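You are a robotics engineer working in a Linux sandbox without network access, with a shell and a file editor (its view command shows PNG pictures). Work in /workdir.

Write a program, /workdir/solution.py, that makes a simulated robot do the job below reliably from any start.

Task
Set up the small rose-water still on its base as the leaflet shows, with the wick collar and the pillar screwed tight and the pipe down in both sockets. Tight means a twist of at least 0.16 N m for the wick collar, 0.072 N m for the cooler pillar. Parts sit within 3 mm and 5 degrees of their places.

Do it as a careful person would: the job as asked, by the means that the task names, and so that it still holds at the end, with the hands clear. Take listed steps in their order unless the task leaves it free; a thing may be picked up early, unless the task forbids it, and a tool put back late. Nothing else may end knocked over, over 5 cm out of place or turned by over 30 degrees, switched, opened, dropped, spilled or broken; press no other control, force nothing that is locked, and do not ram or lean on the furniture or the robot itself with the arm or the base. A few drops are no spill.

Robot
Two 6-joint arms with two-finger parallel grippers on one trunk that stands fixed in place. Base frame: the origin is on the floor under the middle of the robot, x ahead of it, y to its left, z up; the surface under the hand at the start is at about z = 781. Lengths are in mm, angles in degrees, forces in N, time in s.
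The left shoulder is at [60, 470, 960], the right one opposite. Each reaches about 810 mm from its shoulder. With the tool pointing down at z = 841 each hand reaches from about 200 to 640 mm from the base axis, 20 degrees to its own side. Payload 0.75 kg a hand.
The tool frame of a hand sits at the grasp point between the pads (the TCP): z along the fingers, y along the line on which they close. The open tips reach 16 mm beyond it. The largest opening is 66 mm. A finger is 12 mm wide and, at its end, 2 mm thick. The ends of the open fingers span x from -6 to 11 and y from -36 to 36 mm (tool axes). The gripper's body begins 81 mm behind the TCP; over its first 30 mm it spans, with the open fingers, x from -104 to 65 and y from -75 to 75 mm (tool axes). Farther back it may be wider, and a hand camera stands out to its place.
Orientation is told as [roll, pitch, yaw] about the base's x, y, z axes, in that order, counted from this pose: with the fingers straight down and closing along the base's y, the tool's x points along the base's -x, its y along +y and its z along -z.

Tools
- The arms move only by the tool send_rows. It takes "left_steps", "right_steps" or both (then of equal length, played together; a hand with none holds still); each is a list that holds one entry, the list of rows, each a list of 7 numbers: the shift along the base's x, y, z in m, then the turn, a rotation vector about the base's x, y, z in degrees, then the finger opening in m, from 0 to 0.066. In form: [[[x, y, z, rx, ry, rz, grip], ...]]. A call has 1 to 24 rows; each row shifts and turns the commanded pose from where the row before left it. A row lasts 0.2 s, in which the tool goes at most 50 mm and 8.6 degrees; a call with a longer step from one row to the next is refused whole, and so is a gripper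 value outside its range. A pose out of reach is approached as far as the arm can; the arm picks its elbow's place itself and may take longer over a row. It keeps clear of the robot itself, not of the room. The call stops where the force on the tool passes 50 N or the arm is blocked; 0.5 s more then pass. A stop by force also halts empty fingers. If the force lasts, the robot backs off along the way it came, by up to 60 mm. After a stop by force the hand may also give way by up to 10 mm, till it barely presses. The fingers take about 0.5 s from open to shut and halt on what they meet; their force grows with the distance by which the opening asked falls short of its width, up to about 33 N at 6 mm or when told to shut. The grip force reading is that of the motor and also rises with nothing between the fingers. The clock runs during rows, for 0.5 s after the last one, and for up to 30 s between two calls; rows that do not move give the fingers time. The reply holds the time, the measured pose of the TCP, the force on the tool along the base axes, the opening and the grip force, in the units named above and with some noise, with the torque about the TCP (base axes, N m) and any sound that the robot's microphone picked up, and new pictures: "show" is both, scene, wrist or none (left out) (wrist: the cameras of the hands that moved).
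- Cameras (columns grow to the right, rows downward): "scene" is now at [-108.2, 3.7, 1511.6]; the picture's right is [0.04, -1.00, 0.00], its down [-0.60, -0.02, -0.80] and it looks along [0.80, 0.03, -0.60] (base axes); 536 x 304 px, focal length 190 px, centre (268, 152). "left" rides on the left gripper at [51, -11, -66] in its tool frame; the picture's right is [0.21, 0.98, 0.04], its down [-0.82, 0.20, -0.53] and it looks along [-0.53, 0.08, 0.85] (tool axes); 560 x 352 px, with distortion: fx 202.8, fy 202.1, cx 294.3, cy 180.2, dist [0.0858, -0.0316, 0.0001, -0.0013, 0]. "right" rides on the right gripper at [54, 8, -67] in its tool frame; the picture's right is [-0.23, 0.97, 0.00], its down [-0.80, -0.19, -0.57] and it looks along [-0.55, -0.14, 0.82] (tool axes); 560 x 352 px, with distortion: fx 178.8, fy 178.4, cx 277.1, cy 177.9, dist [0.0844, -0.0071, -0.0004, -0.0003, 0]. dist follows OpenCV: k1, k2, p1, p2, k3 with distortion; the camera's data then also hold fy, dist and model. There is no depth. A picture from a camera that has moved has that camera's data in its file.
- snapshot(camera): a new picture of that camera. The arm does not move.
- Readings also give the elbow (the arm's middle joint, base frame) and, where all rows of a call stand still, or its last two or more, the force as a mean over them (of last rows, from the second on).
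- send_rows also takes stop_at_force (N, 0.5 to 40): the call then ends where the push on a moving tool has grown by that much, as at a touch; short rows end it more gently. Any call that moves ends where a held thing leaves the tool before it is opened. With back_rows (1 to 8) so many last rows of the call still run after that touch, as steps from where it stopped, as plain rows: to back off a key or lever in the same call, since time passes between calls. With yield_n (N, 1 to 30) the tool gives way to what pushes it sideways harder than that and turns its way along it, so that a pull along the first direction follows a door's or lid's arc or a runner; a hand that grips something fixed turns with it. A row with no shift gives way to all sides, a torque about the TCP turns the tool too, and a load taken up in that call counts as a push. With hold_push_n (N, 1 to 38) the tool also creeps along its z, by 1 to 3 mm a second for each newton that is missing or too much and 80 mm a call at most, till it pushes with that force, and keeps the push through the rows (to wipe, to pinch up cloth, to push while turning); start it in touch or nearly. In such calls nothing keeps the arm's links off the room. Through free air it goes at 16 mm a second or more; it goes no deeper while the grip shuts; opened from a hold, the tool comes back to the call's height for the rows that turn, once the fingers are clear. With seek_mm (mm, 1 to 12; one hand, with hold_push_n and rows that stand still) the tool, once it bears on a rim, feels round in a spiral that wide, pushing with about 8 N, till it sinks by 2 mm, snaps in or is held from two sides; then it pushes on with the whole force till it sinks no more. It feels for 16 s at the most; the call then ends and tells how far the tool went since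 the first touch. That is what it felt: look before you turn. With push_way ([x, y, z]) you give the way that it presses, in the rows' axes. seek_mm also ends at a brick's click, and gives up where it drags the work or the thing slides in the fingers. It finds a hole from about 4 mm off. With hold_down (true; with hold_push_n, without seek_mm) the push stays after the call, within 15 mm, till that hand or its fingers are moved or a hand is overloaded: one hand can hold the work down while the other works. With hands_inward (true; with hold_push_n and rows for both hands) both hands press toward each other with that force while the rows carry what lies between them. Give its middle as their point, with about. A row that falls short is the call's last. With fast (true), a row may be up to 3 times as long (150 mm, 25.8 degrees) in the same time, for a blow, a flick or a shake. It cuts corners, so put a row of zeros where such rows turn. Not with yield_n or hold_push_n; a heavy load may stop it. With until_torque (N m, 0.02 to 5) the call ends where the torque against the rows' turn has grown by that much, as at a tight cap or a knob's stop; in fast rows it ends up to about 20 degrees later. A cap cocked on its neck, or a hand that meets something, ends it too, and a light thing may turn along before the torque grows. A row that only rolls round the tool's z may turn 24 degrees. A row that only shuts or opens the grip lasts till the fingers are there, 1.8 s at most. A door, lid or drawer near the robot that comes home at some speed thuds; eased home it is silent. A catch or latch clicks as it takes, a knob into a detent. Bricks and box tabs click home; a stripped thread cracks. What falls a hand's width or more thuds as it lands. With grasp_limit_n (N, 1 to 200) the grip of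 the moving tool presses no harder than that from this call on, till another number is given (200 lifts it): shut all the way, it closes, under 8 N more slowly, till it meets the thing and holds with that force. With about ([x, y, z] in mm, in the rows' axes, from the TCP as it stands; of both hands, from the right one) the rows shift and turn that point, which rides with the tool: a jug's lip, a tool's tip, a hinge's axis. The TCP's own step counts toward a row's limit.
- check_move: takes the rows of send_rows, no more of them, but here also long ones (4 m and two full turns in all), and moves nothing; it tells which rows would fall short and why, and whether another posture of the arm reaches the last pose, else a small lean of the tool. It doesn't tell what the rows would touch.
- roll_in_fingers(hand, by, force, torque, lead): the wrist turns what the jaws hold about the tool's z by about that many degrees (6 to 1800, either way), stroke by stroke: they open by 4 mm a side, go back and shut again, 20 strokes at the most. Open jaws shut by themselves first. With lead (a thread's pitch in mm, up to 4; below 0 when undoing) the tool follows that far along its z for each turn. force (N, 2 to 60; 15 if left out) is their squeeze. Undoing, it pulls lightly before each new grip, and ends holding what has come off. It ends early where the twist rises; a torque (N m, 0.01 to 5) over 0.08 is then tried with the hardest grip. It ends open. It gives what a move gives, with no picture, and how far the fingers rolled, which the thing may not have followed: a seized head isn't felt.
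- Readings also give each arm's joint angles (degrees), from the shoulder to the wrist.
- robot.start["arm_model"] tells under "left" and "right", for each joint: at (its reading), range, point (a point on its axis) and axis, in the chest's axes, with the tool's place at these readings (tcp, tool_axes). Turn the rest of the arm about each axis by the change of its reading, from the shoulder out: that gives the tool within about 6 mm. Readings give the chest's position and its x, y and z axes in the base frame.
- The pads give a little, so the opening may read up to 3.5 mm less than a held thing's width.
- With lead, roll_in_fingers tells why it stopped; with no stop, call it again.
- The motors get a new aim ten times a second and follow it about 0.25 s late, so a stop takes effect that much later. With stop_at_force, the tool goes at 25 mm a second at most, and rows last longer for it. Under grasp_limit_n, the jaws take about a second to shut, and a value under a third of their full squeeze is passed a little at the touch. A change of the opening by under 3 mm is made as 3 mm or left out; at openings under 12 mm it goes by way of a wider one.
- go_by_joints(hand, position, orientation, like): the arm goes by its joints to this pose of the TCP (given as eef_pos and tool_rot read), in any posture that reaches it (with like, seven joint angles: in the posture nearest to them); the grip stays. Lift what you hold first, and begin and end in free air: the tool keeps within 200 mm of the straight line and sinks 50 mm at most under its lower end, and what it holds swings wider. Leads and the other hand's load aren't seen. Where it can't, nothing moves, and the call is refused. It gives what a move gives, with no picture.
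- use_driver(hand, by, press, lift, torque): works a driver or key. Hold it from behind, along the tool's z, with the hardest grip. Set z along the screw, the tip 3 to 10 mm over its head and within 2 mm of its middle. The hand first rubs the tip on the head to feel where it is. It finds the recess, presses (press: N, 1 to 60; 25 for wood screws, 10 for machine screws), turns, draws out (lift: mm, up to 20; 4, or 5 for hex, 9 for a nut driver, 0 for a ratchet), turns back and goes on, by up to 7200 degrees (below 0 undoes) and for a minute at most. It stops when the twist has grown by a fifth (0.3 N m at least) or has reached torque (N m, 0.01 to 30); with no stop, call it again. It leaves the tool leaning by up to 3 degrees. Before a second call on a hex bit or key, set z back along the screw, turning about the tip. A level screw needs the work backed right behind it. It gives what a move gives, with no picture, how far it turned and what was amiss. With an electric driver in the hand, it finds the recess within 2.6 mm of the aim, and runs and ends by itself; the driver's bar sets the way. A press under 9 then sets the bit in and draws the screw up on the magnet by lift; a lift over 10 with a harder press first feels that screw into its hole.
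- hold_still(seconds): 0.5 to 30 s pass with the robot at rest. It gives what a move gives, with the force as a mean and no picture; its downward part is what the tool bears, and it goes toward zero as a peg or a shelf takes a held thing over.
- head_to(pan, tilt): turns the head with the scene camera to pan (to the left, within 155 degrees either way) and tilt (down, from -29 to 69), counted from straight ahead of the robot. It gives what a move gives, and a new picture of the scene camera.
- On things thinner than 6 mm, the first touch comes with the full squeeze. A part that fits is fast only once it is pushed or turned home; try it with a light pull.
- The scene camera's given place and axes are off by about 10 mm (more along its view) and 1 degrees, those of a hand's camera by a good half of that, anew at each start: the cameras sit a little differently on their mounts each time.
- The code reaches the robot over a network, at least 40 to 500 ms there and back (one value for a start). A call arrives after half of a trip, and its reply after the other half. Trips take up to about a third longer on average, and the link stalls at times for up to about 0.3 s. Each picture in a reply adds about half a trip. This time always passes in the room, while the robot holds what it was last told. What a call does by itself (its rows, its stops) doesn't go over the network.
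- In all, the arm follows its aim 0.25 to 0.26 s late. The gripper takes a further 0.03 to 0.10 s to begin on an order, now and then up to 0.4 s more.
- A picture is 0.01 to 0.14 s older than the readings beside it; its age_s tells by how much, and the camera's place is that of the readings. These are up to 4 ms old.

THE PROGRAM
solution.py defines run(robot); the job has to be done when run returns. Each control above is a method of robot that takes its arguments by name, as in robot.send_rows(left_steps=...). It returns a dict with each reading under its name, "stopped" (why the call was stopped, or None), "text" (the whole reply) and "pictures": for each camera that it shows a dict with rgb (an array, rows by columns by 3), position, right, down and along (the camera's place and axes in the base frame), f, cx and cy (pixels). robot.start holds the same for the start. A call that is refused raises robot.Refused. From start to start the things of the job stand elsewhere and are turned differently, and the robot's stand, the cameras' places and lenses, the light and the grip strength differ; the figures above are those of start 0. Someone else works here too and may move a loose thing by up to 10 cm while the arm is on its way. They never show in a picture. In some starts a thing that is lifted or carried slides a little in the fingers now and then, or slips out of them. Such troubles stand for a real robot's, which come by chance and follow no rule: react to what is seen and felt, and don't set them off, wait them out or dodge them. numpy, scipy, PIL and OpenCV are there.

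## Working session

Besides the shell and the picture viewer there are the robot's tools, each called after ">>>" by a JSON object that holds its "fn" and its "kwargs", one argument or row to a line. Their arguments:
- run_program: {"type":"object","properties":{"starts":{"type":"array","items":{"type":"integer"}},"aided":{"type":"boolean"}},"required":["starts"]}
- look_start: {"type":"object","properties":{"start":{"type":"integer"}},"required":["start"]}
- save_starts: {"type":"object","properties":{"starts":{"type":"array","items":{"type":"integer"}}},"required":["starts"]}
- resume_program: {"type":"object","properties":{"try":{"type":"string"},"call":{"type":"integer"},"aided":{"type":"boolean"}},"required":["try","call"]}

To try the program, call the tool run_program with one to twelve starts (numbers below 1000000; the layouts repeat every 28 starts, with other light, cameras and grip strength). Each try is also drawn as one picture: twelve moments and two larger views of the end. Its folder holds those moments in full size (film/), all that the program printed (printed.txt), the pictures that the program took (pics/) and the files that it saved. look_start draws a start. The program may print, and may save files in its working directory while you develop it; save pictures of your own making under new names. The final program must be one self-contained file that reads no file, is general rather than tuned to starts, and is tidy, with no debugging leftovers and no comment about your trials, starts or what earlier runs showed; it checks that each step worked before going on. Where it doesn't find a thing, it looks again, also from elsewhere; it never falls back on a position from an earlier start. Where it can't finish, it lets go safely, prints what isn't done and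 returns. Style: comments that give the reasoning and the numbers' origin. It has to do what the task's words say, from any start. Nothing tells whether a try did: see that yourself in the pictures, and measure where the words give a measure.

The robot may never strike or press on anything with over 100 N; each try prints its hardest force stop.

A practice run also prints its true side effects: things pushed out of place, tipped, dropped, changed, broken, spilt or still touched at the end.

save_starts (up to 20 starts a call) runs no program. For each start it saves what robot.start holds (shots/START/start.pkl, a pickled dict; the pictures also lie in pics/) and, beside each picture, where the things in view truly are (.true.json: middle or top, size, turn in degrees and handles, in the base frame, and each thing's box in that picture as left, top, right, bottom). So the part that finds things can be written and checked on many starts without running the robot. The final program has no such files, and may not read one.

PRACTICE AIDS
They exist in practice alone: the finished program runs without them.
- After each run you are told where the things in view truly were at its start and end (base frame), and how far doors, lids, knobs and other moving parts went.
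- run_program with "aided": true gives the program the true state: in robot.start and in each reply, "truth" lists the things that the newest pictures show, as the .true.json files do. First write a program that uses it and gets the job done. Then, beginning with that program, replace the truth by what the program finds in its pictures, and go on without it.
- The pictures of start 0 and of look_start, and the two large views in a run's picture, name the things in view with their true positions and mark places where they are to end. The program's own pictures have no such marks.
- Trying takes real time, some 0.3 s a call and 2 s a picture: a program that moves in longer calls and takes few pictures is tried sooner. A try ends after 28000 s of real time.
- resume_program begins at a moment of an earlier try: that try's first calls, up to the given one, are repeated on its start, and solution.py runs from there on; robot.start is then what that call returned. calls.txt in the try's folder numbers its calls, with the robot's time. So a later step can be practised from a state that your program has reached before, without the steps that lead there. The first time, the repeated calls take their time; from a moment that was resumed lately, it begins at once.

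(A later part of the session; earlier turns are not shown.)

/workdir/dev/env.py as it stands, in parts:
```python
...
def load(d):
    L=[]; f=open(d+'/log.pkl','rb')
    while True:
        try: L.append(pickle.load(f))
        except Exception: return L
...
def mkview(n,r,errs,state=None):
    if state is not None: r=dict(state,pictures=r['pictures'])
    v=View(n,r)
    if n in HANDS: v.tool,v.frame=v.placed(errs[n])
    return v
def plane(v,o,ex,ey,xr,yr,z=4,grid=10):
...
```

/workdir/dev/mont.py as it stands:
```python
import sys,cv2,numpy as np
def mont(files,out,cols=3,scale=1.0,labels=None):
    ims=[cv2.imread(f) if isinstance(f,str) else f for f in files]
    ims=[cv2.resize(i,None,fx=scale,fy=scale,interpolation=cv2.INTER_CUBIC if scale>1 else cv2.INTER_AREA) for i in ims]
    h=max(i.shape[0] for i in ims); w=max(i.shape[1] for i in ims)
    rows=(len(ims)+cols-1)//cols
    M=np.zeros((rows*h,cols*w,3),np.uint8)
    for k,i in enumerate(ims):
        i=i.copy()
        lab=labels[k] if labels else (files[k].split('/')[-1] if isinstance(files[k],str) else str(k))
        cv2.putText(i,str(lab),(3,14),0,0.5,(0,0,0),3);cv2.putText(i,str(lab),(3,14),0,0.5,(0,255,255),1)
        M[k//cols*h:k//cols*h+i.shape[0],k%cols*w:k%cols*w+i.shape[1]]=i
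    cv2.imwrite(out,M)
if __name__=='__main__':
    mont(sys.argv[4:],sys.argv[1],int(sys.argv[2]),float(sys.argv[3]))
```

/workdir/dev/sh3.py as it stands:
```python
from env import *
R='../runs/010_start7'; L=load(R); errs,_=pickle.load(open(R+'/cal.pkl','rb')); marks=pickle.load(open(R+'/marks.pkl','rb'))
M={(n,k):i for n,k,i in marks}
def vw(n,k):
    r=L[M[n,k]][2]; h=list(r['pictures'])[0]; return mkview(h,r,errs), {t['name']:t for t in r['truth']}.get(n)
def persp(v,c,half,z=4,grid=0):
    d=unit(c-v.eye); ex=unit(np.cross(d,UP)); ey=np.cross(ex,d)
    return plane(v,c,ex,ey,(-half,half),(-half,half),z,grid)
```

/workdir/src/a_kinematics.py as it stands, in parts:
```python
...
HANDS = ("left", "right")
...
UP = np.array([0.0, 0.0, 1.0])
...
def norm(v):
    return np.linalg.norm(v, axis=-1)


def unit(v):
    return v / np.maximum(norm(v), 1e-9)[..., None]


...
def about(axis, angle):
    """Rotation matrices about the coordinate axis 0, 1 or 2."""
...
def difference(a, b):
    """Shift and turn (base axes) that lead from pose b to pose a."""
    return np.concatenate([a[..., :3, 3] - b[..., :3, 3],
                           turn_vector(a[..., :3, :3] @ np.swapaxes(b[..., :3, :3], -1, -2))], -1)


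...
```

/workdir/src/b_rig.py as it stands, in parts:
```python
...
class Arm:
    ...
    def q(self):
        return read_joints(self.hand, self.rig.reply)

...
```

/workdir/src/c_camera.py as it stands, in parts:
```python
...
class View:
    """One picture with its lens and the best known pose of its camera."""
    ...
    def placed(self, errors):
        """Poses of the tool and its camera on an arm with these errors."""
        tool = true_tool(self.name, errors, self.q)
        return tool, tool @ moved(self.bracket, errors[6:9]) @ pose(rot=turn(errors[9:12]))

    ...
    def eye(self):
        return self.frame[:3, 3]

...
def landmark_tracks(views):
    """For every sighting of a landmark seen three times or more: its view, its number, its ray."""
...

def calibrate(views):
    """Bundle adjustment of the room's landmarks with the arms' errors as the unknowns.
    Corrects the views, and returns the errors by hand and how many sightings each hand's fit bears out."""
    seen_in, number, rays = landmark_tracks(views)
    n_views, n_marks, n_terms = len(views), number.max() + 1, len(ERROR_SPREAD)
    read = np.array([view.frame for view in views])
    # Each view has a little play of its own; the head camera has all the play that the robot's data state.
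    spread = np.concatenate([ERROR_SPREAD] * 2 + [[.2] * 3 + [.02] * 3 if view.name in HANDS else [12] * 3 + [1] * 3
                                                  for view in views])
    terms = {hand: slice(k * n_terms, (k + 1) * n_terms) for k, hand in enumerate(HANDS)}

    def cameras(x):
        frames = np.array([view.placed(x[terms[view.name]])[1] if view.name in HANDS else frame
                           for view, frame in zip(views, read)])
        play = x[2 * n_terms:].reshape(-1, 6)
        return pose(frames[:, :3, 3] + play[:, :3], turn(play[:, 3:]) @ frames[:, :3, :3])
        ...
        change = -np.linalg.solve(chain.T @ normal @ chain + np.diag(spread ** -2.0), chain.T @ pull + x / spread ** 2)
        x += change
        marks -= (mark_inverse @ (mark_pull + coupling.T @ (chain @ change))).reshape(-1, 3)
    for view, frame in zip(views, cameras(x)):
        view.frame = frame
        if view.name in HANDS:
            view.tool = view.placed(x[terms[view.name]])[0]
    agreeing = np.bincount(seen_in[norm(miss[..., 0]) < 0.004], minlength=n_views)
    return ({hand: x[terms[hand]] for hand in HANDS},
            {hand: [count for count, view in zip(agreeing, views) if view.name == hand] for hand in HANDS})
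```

View /workdir/dev/m1.png

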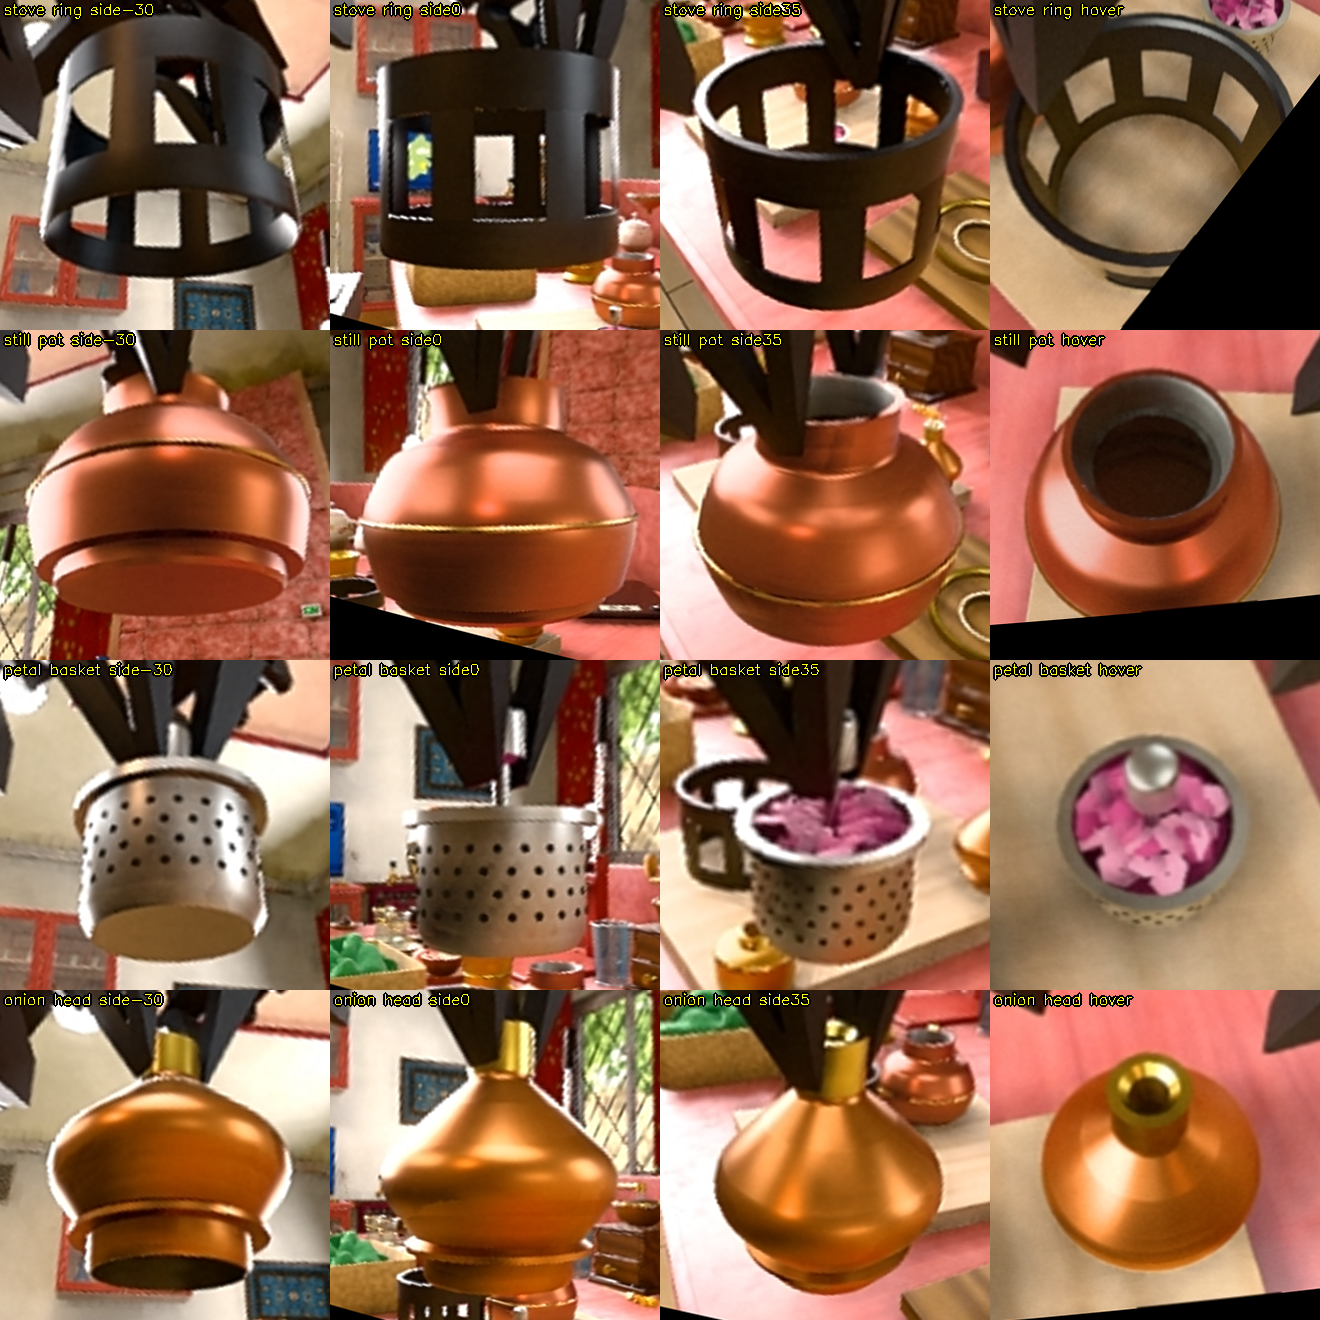

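View /workdir/dev/m2.png

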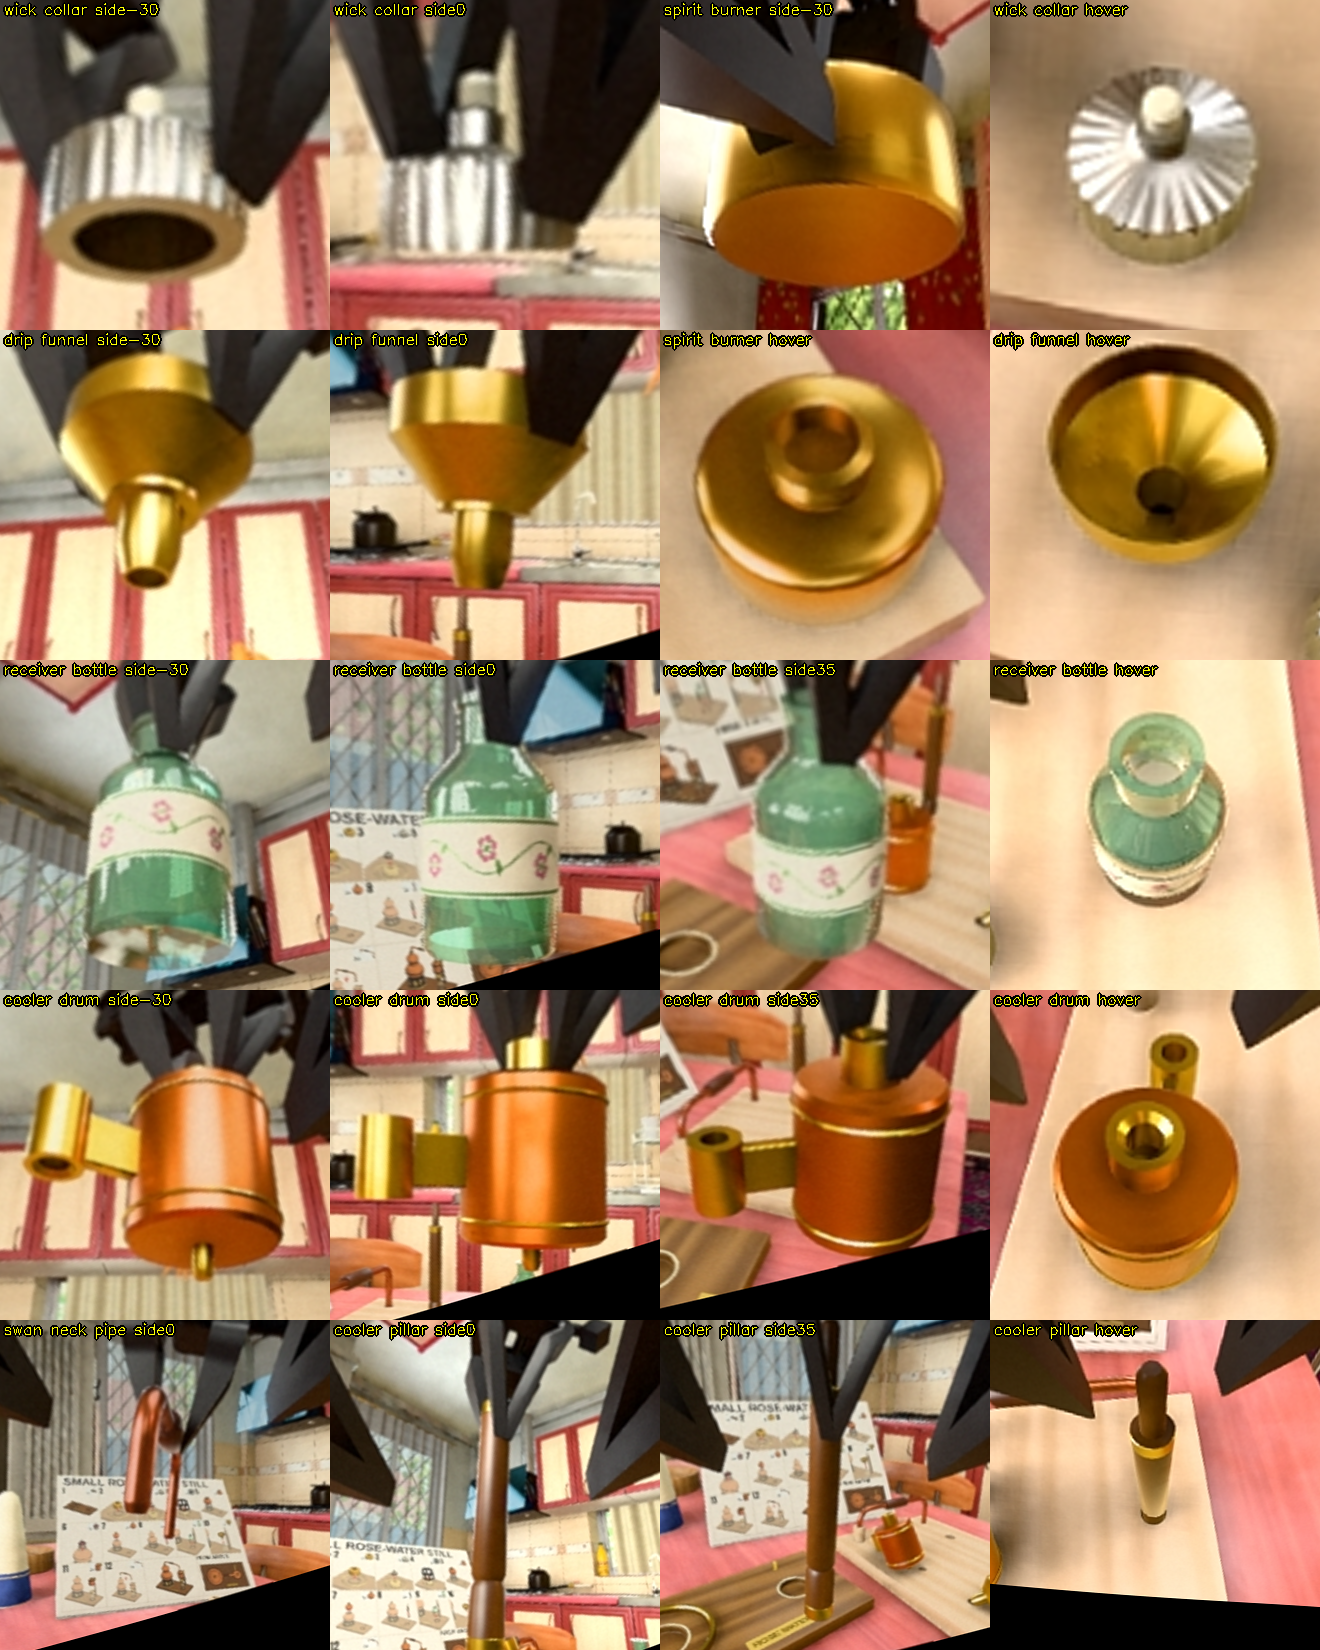

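```bash
cd /workdir/dev
python3 - <<'E'
from sh3 import *
def side(n,k,xr,yr,z,g=10):
    v,t=vw(n,k); c=np.array(t['centre'],float); c[2]-=t['size'][2]/2; d=unit(c-v.eye); ex=unit(np.cross(d,UP)); print(n,t['size'],'dist',norm((c-v.eye)[:2]).round(),'eye h',(v.eye-c)[2].round())
    return plane(v,c,ex,UP,xr,yr,z,g)
mont([side('still pot','side0',(-65,65),(-10,100),4.5),side('onion head','side0',(-50,50),(-8,90),5),side('stove ring','side0',(-60,60),(-10,85),4.5),
 side('petal basket','side0',(-35,35),(-5,65),7,5),side('receiver bottle','side0',(-40,40),(-5,80),5.8,5),side('cooler drum','side0',(-55,55),(-5,93),5)],'m1.png',3,1)
E
```

```text
still pot [113.0, 113.0, 86.0] dist 189.0 eye h 50.0
onion head [78.0, 78.0, 82.0] dist 160.0 eye h 33.0
stove ring [100.0, 100.0, 70.0] dist 192.0 eye h 31.0
petal basket [48.0, 48.0, 61.0] dist 135.0 eye h 23.0
receiver bottle [41.0, 41.0, 76.0] dist 142.0 eye h 31.0
cooler drum [57.0, 95.0, 88.0] dist 161.0 eye h 36.0
```

View /workdir/dev/m1.png

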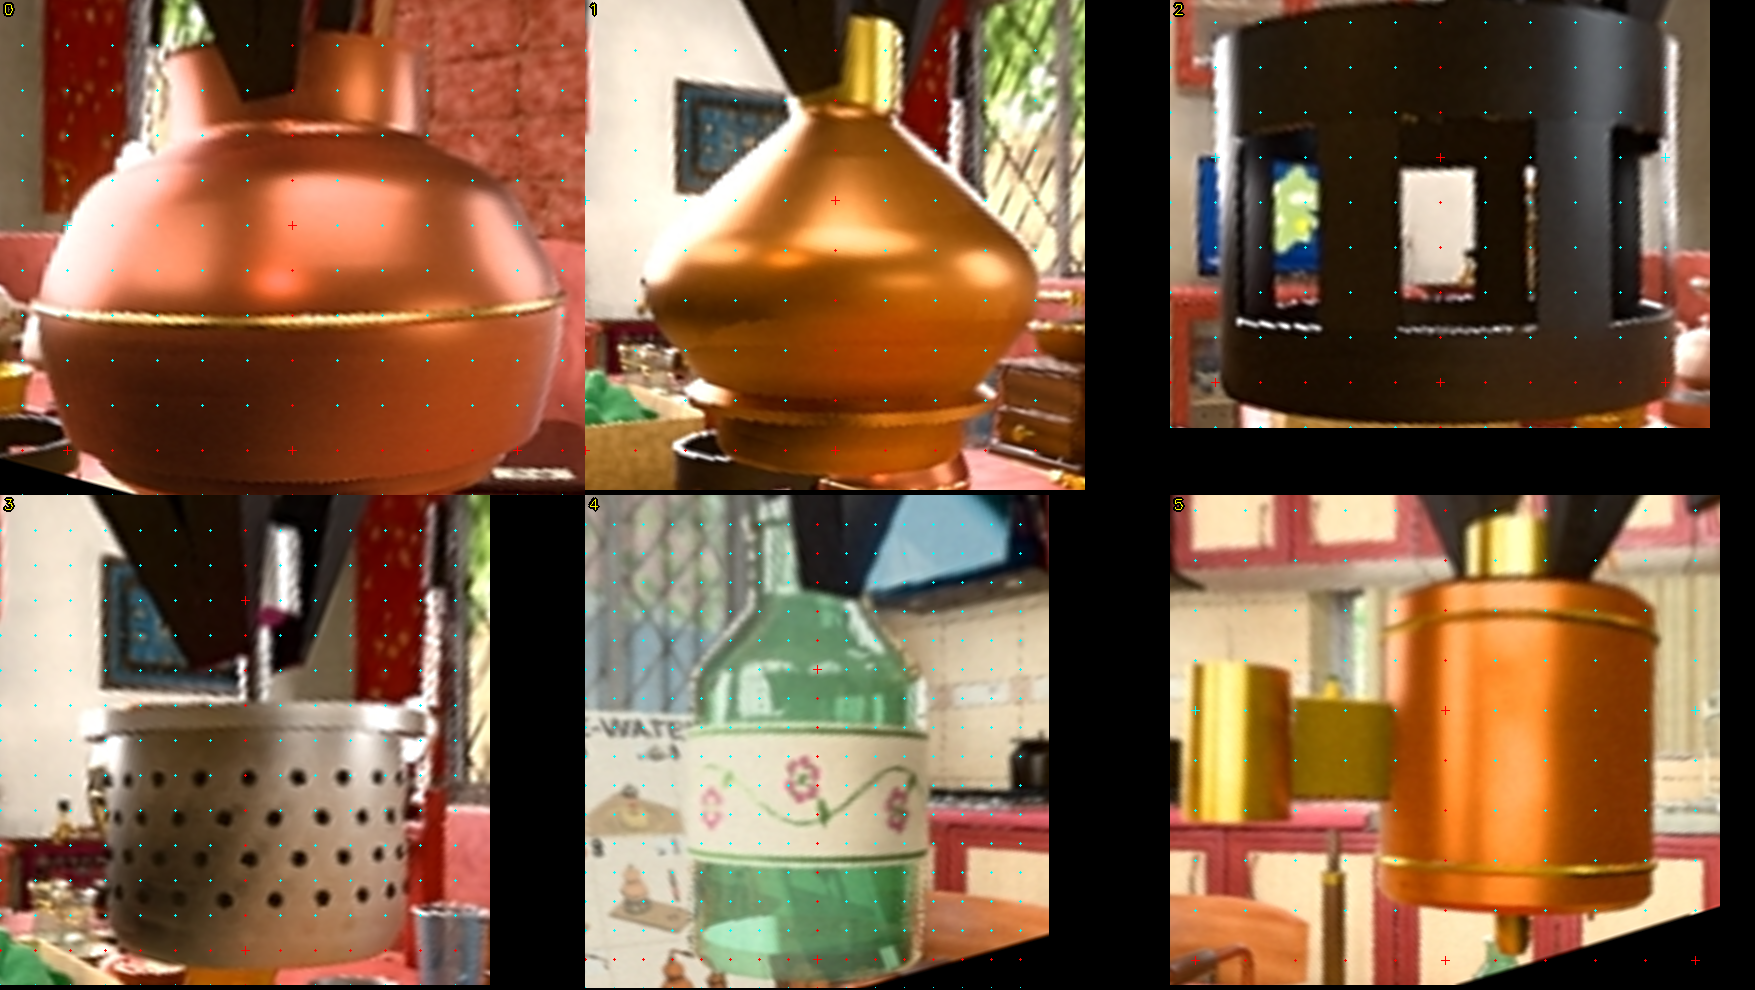

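```bash
cd /workdir/dev; python3 - <<'E'
from sh3 import *
def side(n,k,xr,yr,z,g=10):
    v,t=vw(n,k); c=np.array(t['centre'],float); c[2]-=t['size'][2]/2; d=unit(c-v.eye); ex=unit(np.cross(d,UP)); print(n,t['size'],'dist',norm((c-v.eye)[:2]).round(),'eye h',(v.eye-c)[2].round())
    return plane(v,c,ex,UP,xr,yr,z,g)
ims=[side('wick collar','side0',(-22,22),(-5,32),10,5),side('drip funnel','side0',(-28,28),(-5,48),8,5),side('cooler pillar','side0',(-25,25),(-10,60),6,5)]
# survey views
fr=pickle.load(open(R+'/cal.pkl','rb'))[1]
V=[View(n,r) for _,_,r in L[1:18] for n in r['pictures']][:len(fr)]
for v,f in zip(V,fr): v.frame=f
v=V[15]; print(v.name,v.eye)
c=np.array([592,-349,782.]); ex=about(2,-91)@[1,0,0]; 
v=V[13]; print(v.name,v.eye)
ims.append(plane(v,c,ex,UP,(-100,100),(-10,100),2.7,10))
v=V[9]; c=np.array([518,-422,782.]); ex=unit(np.cross(c-v.eye,UP)); print(v.eye-c)
ims.append(plane(v,c,ex,UP,(-40,40),(90,175),5,10))
c=np.array([515,-14,798.]); Rz=about(2,-83)
ims.append(plane(V[1],c,Rz[:,0],Rz[:,1],(-140,0),(-70,70),3,10))
mont(ims,'m1.png',3,1)
mont([plane(V[i],c,Rz[:,0],Rz[:,1],(-175,175),(-95,95),2.4,10) for i in (1,13,12,15)],'m2.png',2,1)
E
```

```text
wick collar [30.0, 29.0, 26.0] dist 128.0 eye h 4.0
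drip funnel [43.0, 41.0, 40.0] dist 125.0 eye h 11.0
cooler pillar [18.0, 18.0, 164.0] dist 149.0 eye h 28.0
left [ 449.95  216.29 1128.5 ]
left [ 267.59  192.01 1084.92]
[-217.57  555.55  257.34]
```

View /workdir/dev/m1.png

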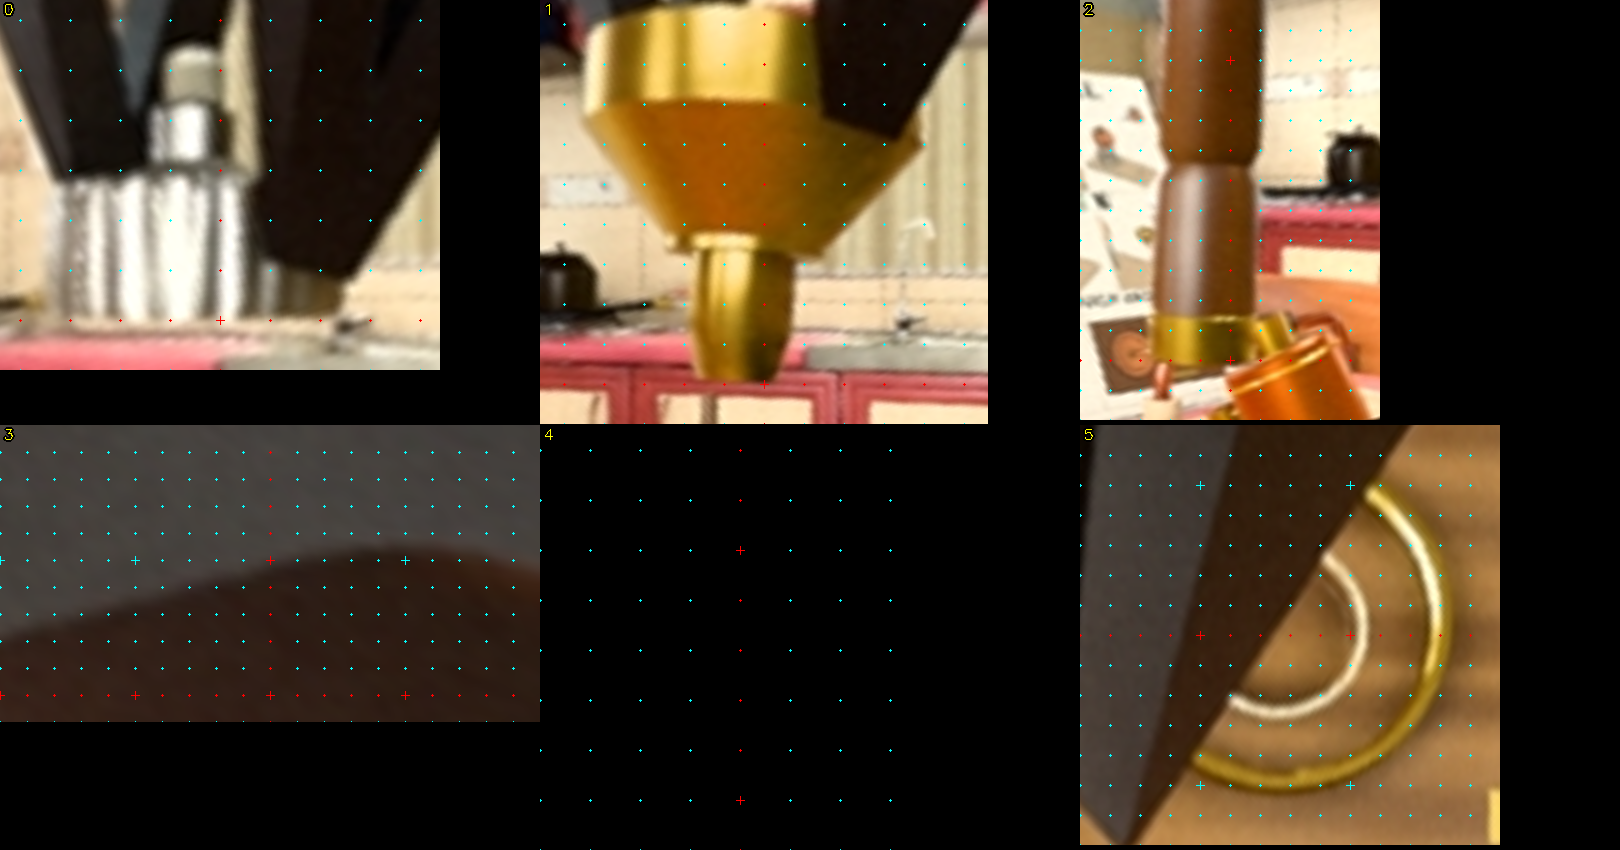

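View /workdir/dev/m2.png

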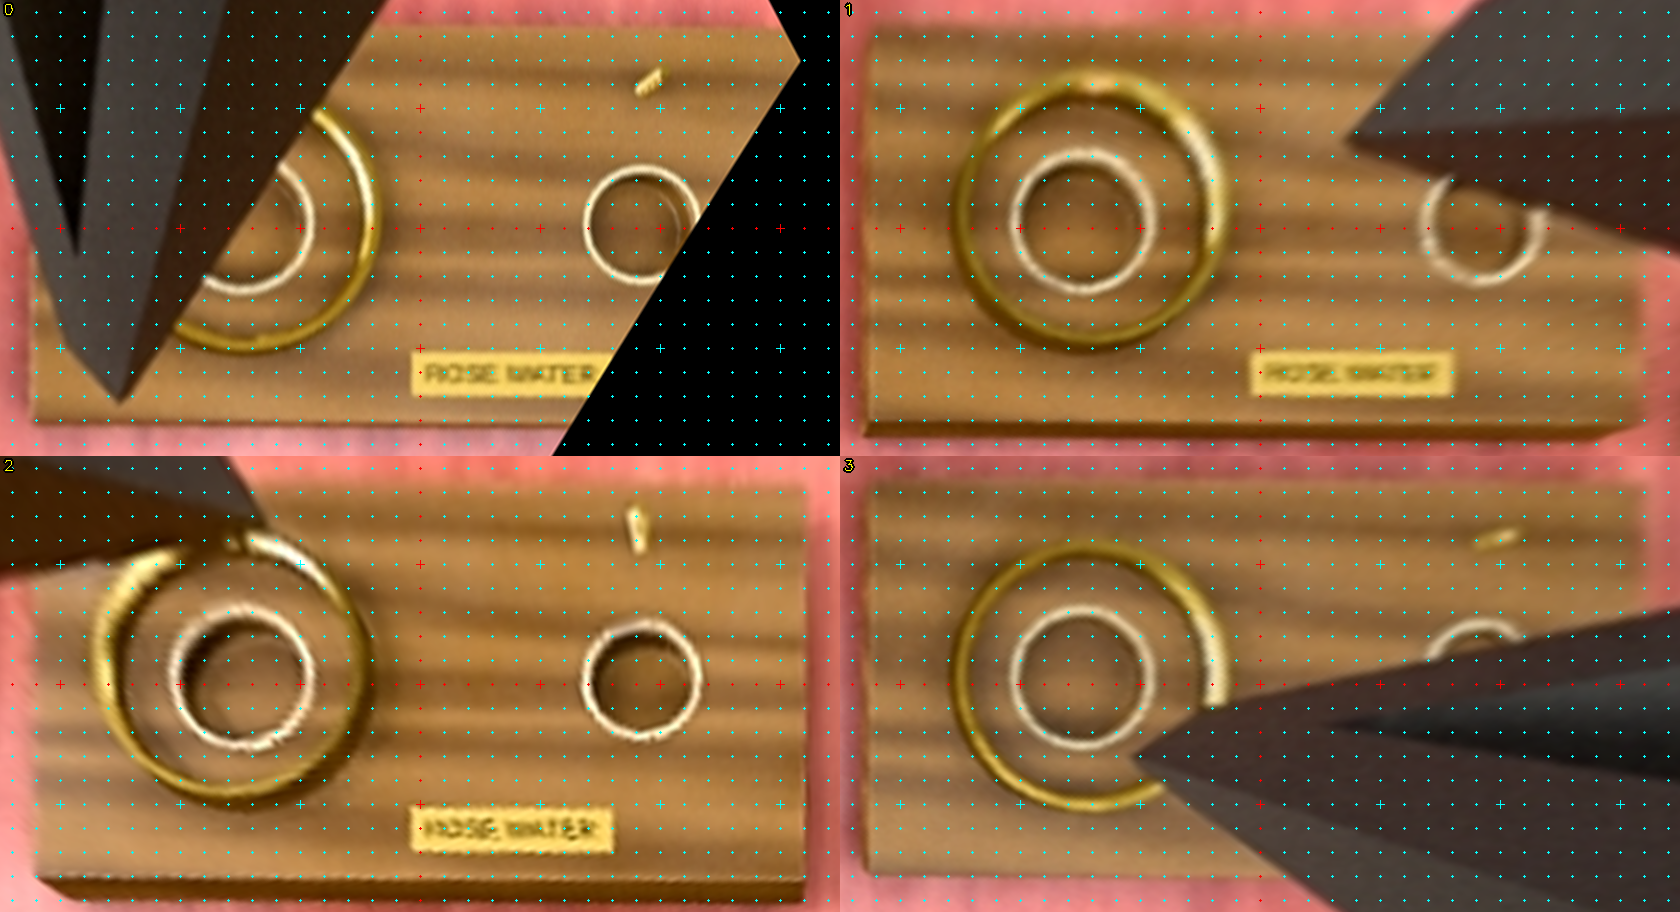

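```bash
cd /workdir/dev; cat > cal2.py <<'E'
from env import *
src=open('/workdir/src/c_camera.py').read()
src=src[src.index('def calibrate('):].replace('def calibrate(views):','def cal2(views,tracks,pl):').replace('= landmark_tracks(views)','= tracks').replace('[.2] * 3 + [.02] * 3','[pl[0]]*3+[pl[1]]*3')
src=src[:src.index('    return ({hand')]+'    return x,agreeing\n'
exec(src)
E
time python3 - <<'E'
from cal2 import *
R='../runs/010_start7'; L=load(R); errs,_=pickle.load(open(R+'/cal.pkl','rb')); marks=pickle.load(open(R+'/marks.pkl','rb'))
lab={i:(n,k) for n,k,i in marks}
V=[];N=[]
for i,(_,_,r) in enumerate(L):
    if i==0 or (i in lab and lab[i][1] in('open',)): continue
    for n in r['pictures']: V.append(View(n,r)); N.append(lab.get(i,('survey',i)))
print(len(V)); T=landmark_tracks(V); pickle.dump(T,open('/tmp/T10.pkl','wb'))
x,ag=cal2(V,T,(1.0,.3))
pickle.dump(([(v.name,getattr(v,'q',None),v.frame,getattr(v,'bracket',None)) for v in V],N,ag,x),open('/tmp/F10.pkl','wb'))
for k,h in enumerate(HANDS): print(errs[h]); print(x[18*k:18*k+18])
for v,n,a,p in zip(V,N,ag,x[36:].reshape(-1,6)):
    if v.name in HANDS and a>25 and n[0]!='survey': print(v.name[0],n[0][-6:],n[1],a,v.q.round(),p.round(1), difference(v.frame,v.placed(errs[v.name])[1]).round(1))
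E
```

```text
84
[-1.03  0.03  0.34  2.92 -0.64  1.37  2.42  3.11 -7.06 -0.41  0.06  0.01  0.19  1.65  0.98 -0.1  -0.28  0.09]
[-1.06 -0.02  0.43  2.88 -0.68  1.35  2.12  2.86 -6.93 -0.4   0.03  0.01 -0.8   1.08  1.33 -0.12 -0.28  0.1 ]
[ 0.5  -0.1  -0.28 -0.71 -0.95  1.04  1.02 -2.12 -1.61 -0.42 -0.38 -0.24 -0.67 -1.88 -0.59 -0.05  0.18  0.05]
[ 0.43 -0.05 -0.24 -0.7  -0.98  0.98  0.88 -2.14 -0.74 -0.41 -0.35 -0.22 -1.73 -1.35  0.26 -0.04  0.08  0.04]
l burner hover 97 [ 37.  13. 112.  -3.  45.  -2.] [-0.1  0.4  0.1 -0.  -0.   0. ] [-1.  -0.2  0.4 -0.  -0.  -0. ]
l burner lifted 200 [ 38.   5. 100.  -3.  67.  -2.] [ 0.4 -0.1  0.3  0.   0.  -0. ] [-0.5 -0.6  0.5  0.   0.  -0. ]
r burner side-30 443 [  72.   20.  121. -142.   67.  158.] [ 0.5  0.2 -0.3  0.   0.   0. ] [ 0.6  0.8  0.6 -0.1 -0.1 -0. ]
l e ring hover 44 [  8.   6. 111.  -1.  53.  -9.] [-0.2  1.   0.2 -0.1 -0.  -0.1] [-1.2  0.4  0.4 -0.1 -0.  -0.1]
l e ring lifted 30 [  8.   2. 103.  -1.  66. -10.] [ 0.2 -0.2 -0.2 -0.   0.   0. ] [-0.8 -0.7 -0.  -0.  -0.  -0. ]
r e ring side-30 464 [  45.   18.  141.  146.   79. -169.] [ 0.2 -0.1 -0.3  0.   0.   0. ] [-0.3  0.8  0.7 -0.1 -0.1 -0. ]
r e ring side0 301 [  41.   -5.  136.  116.   49. -136.] [ 0.6 -0.1 -0.2 -0.  -0.   0. ] [-0.   0.9  0.5 -0.1 -0.1 -0.1]
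r e ring side35 238 [66. -3. 96. -4. 53.  7.] [ 0.2  0.  -0.   0.   0.  -0. ] [-0.3  0.9 -0.  -0.  -0.  -0. ]
l ll pot hover 123 [10. 25. 81. -3. 65. -1.] [-0.  -0.1  0.6 -0.1 -0.  -0. ] [-0.9 -0.6  0.8 -0.1 -0.  -0. ]
l ll pot lifted 119 [ 9. 24. 74. -3. 74. -2.] [-0.4 -0.1 -0.5 -0.  -0.   0. ] [-1.3 -0.5 -0.2 -0.  -0.  -0. ]
r ll pot side-30 277 [  87.   28.  125. -128.   84.  158.] [ 0.  -0.1 -0.2  0.1  0.1  0. ] [ 0.4  0.5  0.6 -0.1 -0.  -0. ]
r ll pot side0 381 [  79.    1.  130. -128.   44.  142.] [ 0.   0.1  0.1  0.  -0.  -0. ] [ 0.   0.9  0.7 -0.1 -0.1 -0.1]
r ll pot side35 285 [61.  1. 96.  1. 44. -2.] [ 0.4 -0.1  0.1 -0.  -0.  -0. ] [-0.   0.8  0.2 -0.1 -0.1 -0. ]
l basket hover 79 [28. 17. 97. -3. 56. -2.] [ 0.3 -0.2  0.9 -0.   0.   0. ] [-0.6 -0.7  1.1 -0.  -0.   0. ]
l basket lifted 76 [28. 14. 88. -3. 69. -1.] [ 0.1  0.1 -0.5 -0.   0.  -0.1] [-0.7 -0.3 -0.2 -0.  -0.  -0.1]
r basket side-30 436 [  47.   23.  121.  144.   69. -160.] [ 0.   0.2  0.  -0.   0.   0. ] [-0.3  1.1  1.  -0.1 -0.1 -0.1]
r basket side0 457 [  53.    6.  123.  149.   37. -156.] [ 0.2  0.4 -0.2 -0.  -0.   0. ] [-0.1  1.3  0.5 -0.1 -0.1 -0. ]
r basket side35 231 [ 59.   0.  98.   8.  40. -12.] [-0.1  0.4  0.3 -0.  -0.  -0. ] [-0.5  1.3  0.5 -0.1 -0.1 -0. ]
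l n head hover 83 [24. 45. 47. -3. 79. -1.] [ 0.1 -0.1  0.5  0.  -0.  -0. ] [-0.6 -0.6  0.9  0.  -0.  -0. ]
l n head lifted 65 [24. 46. 33. -3. 92. -1.] [ 0.3 -0.5 -0.1 -0.  -0.1  0. ] [-0.4 -0.9  0.2 -0.  -0.1  0. ]
r n head side-30 317 [  40.   29.  120.  130.   77. -157.] [-0.4 -0.7  0.4 -0.  -0.   0.1] [-0.8  0.2  1.5 -0.1 -0.1 -0. ]
r n head side0 446 [  55.    5.  131.  161.   40. -168.] [ 0.1  0.2  0.3 -0.  -0.   0. ] [-0.1  1.1  1.  -0.1 -0.1 -0. ]
r n head side35 160 [ 51.   2. 100.  38.  36. -51.] [-0.1  0.   0.  -0.  -0.  -0. ] [-0.6  1.   0.4 -0.  -0.1 -0.1]
r collar hover 71 [ 24.   1. 129.   0.  41.  -0.] [-0.4 -0.   0.5  0.  -0.   0. ] [-1.1  0.2  0.6  0.  -0.  -0. ]
r collar lifted 163 [ 24. -10. 116.   0.  66.  -0.] [ 0.3  0.2 -0.4  0.  -0.  -0. ] [-0.4  0.4 -0.4  0.  -0.1 -0. ]
l collar side-30 300 [  46.   23.  114.  128.   68. -150.] [-0.9  0.5  0.1  0.1  0.   0. ] [-2.2  0.3  0.7  0.1 -0.   0. ]
l collar side0 303 [  54.    6.  114.  111.   25. -124.] [-0.2  0.2  0.4  0.   0.1 -0. ] [-1.3 -0.1  0.9  0.1  0.   0. ]
r funnel hover 117 [ 30.   7. 120.   0.  45.  -0.] [-0.2  0.2  1.   0.1  0.  -0. ] [-0.8  0.4  1.1  0.1 -0.  -0. ]
r funnel lifted 156 [ 30.  -2. 108.   1.  66.  -2.] [-0.  -0.1 -0.4  0.   0.   0. ] [-0.7  0.1 -0.3  0.  -0.  -0. ]
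l funnel side-30 255 [  48.   28.  117.  139.   78. -159.] [-0.7  0.3 -0.3  0.  -0.1  0. ] [-1.9  0.1  0.4  0.1 -0.1  0. ]
l funnel side0 383 [  54.    8.  120.  142.   38. -154.] [-0.2  0.1  0.3 -0.   0.   0. ] [-1.4 -0.2  0.7  0.1  0.   0. ]
r bottle hover 167 [ 10.  -4. 121.   1.  53.  -1.] [-0.   0.4 -0.   0.  -0.  -0. ] [-0.8  0.5  0.1  0.  -0.1 -0.1]
r bottle lifted 216 [ 11.  -8. 114.   1.  66.  -1.] [-0.2  0.2 -0.   0.  -0.   0. ] [-1.   0.3  0.1  0.  -0.1 -0. ]
l bottle side-30 314 [  74.   27.  126. -159.   80.  168.] [ 0.2  0.1 -0.5 -0.  -0.1  0. ] [-0.8 -0.3  0.2  0.1 -0.1  0. ]
l bottle side0 481 [  77.    9.  121. -134.   42.  142.] [ 0.1 -0.2  0.1  0.  -0.   0. ] [-0.9 -0.6  0.6  0.1 -0.  -0. ]
l bottle side35 281 [ 69.   2.  97. -19.  40.  22.] [0.2 0.  0.1 0.1 0.  0. ] [-0.6 -0.5  0.6  0.1 -0.  -0. ]
r r drum hover 151 [24. 15. 97.  0. 59. -1.] [-0.3  0.6  0.2 -0.  -0.  -0.1] [-1.   0.7  0.3 -0.  -0.1 -0.1]
r r drum lifted 97 [24. 13. 89.  0. 70. -1.] [-0.1 -0.3  0.4  0.   0.   0. ] [-0.8 -0.2  0.6  0.  -0.  -0. ]
l r drum side-30 262 [  40.   28.  119.  126.   75. -156.] [-0.3 -0.  -0.3  0.  -0.   0. ] [-1.6 -0.3  0.3  0.1 -0.   0. ]
l r drum side0 278 [  44.    8.  124.  121.   48. -142.] [-0.1 -0.3  0.2 -0.   0.   0. ] [-1.4 -0.6  0.7  0.   0.   0. ]
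l r drum side35 277 [ 52.   1. 100.  33.  36. -47.] [ 0.   0.3  0.2  0.   0.  -0. ] [-1.  -0.1  0.7  0.  -0.  -0. ]
r pillar hover 189 [ 5. 16. 90.  1. 65. -1.] [-0.3 -0.1  0.3  0.  -0.1  0.1] [-1.1 -0.1  0.5  0.  -0.1  0.1]
r pillar lifted 140 [ 6. 15. 86.  1. 71. -1.] [-0.1  0.  -0.1  0.  -0.   0. ] [-0.9 -0.   0.1  0.  -0.  -0. ]
l pillar side0 472 [  71.   12.  127. -157.   43.  162.] [ 0.7 -0.2 -0.2  0.  -0.   0. ] [-0.3 -0.6  0.4  0.1 -0.  -0. ]
l pillar side35 284 [ 78.   8.  99. -51.  42.  65.] [ 0.1 -0.   0.4  0.1  0.   0.1] [-0.6 -0.6  0.9  0.1 -0.   0. ]
r k pipe lifted 79 [ 13.  34.  57.  -2.  82. 104.] [ 0.1 -0.2 -0.4 -0.   0.   0. ] [-0.8 -0.5 -0.1 -0.  -0.  -0. ]
l k pipe side-30 502 [  85.   26.  127. -136.   78.  160.] [ 0.4 -0.1 -0.3 -0.  -0.   0. ] [-0.5 -0.5  0.5  0.  -0.  -0. ]
l k pipe side0 469 [  89.   10.  117. -103.   56.  125.] [ 0.2 -0.  -0.3 -0.  -0.   0. ] [-0.5 -0.5  0.3  0.1 -0.  -0. ]
l k pipe side35 214 [ 61.   4.  89.   3.  48. -11.] [-0.   0.2  0.3  0.1  0.   0. ] [-0.9 -0.3  0.7  0.1 -0.   0. ]
real	0m27.614s
user	0m48.161s
sys	0m2.991s
```

```bash
cd /workdir/dev
cat >> sh3.py <<'E'
FF,NN,_,XX=pickle.load(open('/workdir/dev/F10.pkl','rb')); errs={'left':XX[:18],'right':XX[18:36]}
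SV=[mkview(n,r,errs) for _,_,r in L[0:16] for n in r['pictures'] if n in HANDS]
E
cp /tmp/F10.pkl .; python3 - <<'E'
from sh3 import *
print([(i,v.name[0],v.eye.round()) for i,v in enumerate(SV) if v.name=='right'])
c=np.array([592,-349,782.]); ex=about(2,-91)@[1,0,0]
RV=[v for v in SV if v.name=='right']
ims=[plane(RV[7],c,ex,UP,(-105,105),(-10,100),4,10),plane(vw('swan neck pipe','hover')[0],c+[0,0,75],ex,np.cross(UP,ex),(-105,105),(-55,55),4,10)]
v=vw('receiver bottle','lifted')[0]
v=RV[7]; c=np.array([518,-422,782.]); e2=unit(np.cross(c-v.eye,UP)); print(v.eye-c)
a=plane(v,c,e2,UP,(-40,40),(90,175),5,5)
v=RV[5]; e2=unit(np.cross(c-v.eye,UP)); print(v.eye-c)
ims.append(np.hstack([a,plane(v,c,e2,UP,(-40,40),(90,175),5,5)]))
ims.append(np.hstack([persp(vw('swan neck pipe',k)[0],np.array([340,-36,1005.]),100,2.1) for k in('side35','side-30')]))
mont(ims,'m1.png',2,1)
for k in ('lifted','side-30','side0','side35'): print(vw('swan neck pipe',k)[1])
E
```

```text
[(0, 'r', array([ 312., -196., 1121.])), (2, 'r', array([ 358., -111., 1157.])), (4, 'r', array([ 291., -338., 1148.])), (6, 'r', array([ 305., -395., 1111.])), (8, 'r', array([ 199., -221., 1069.])), (10, 'r', array([ 299., -124., 1039.])), (12, 'r', array([ 197., -192., 1125.])), (14, 'r', array([ 268., -185., 1083.])), (16, 'r', array([ 447., -207., 1122.])), (18, 'r', array([ 509., -546., 1090.])), (20, 'r', array([ 425., -595., 1062.])), (22, 'r', array([ 264., -487., 1148.]))]
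[-249.96  236.95  301.17]
[-218.65  297.6   257.28]
{'name': 'swan neck pipe', 'centre': [592.0, -349.0, 938.0], 'size': [180.0, 19.0, 84.0], 'yaw': -91.0, 'tilt': 5, 'foot_top_z': [895.0, 981.0]}
{'name': 'swan neck pipe', 'centre': [332.0, -37.0, 997.0], 'size': [180.0, 19.0, 84.0], 'yaw': -33.0, 'tilt': 6, 'foot_top_z': [953.0, 1040.0]}
{'name': 'swan neck pipe', 'centre': [332.0, -37.0, 997.0], 'size': [180.0, 19.0, 84.0], 'yaw': -33.0, 'tilt': 6, 'foot_top_z': [953.0, 1040.0]}
{'name': 'swan neck pipe', 'centre': [343.0, -36.0, 1003.0], 'size': [180.0, 19.0, 84.0], 'yaw': -39.0, 'tilt': 27, 'foot_top_z': [937.0, 1069.0]}
```

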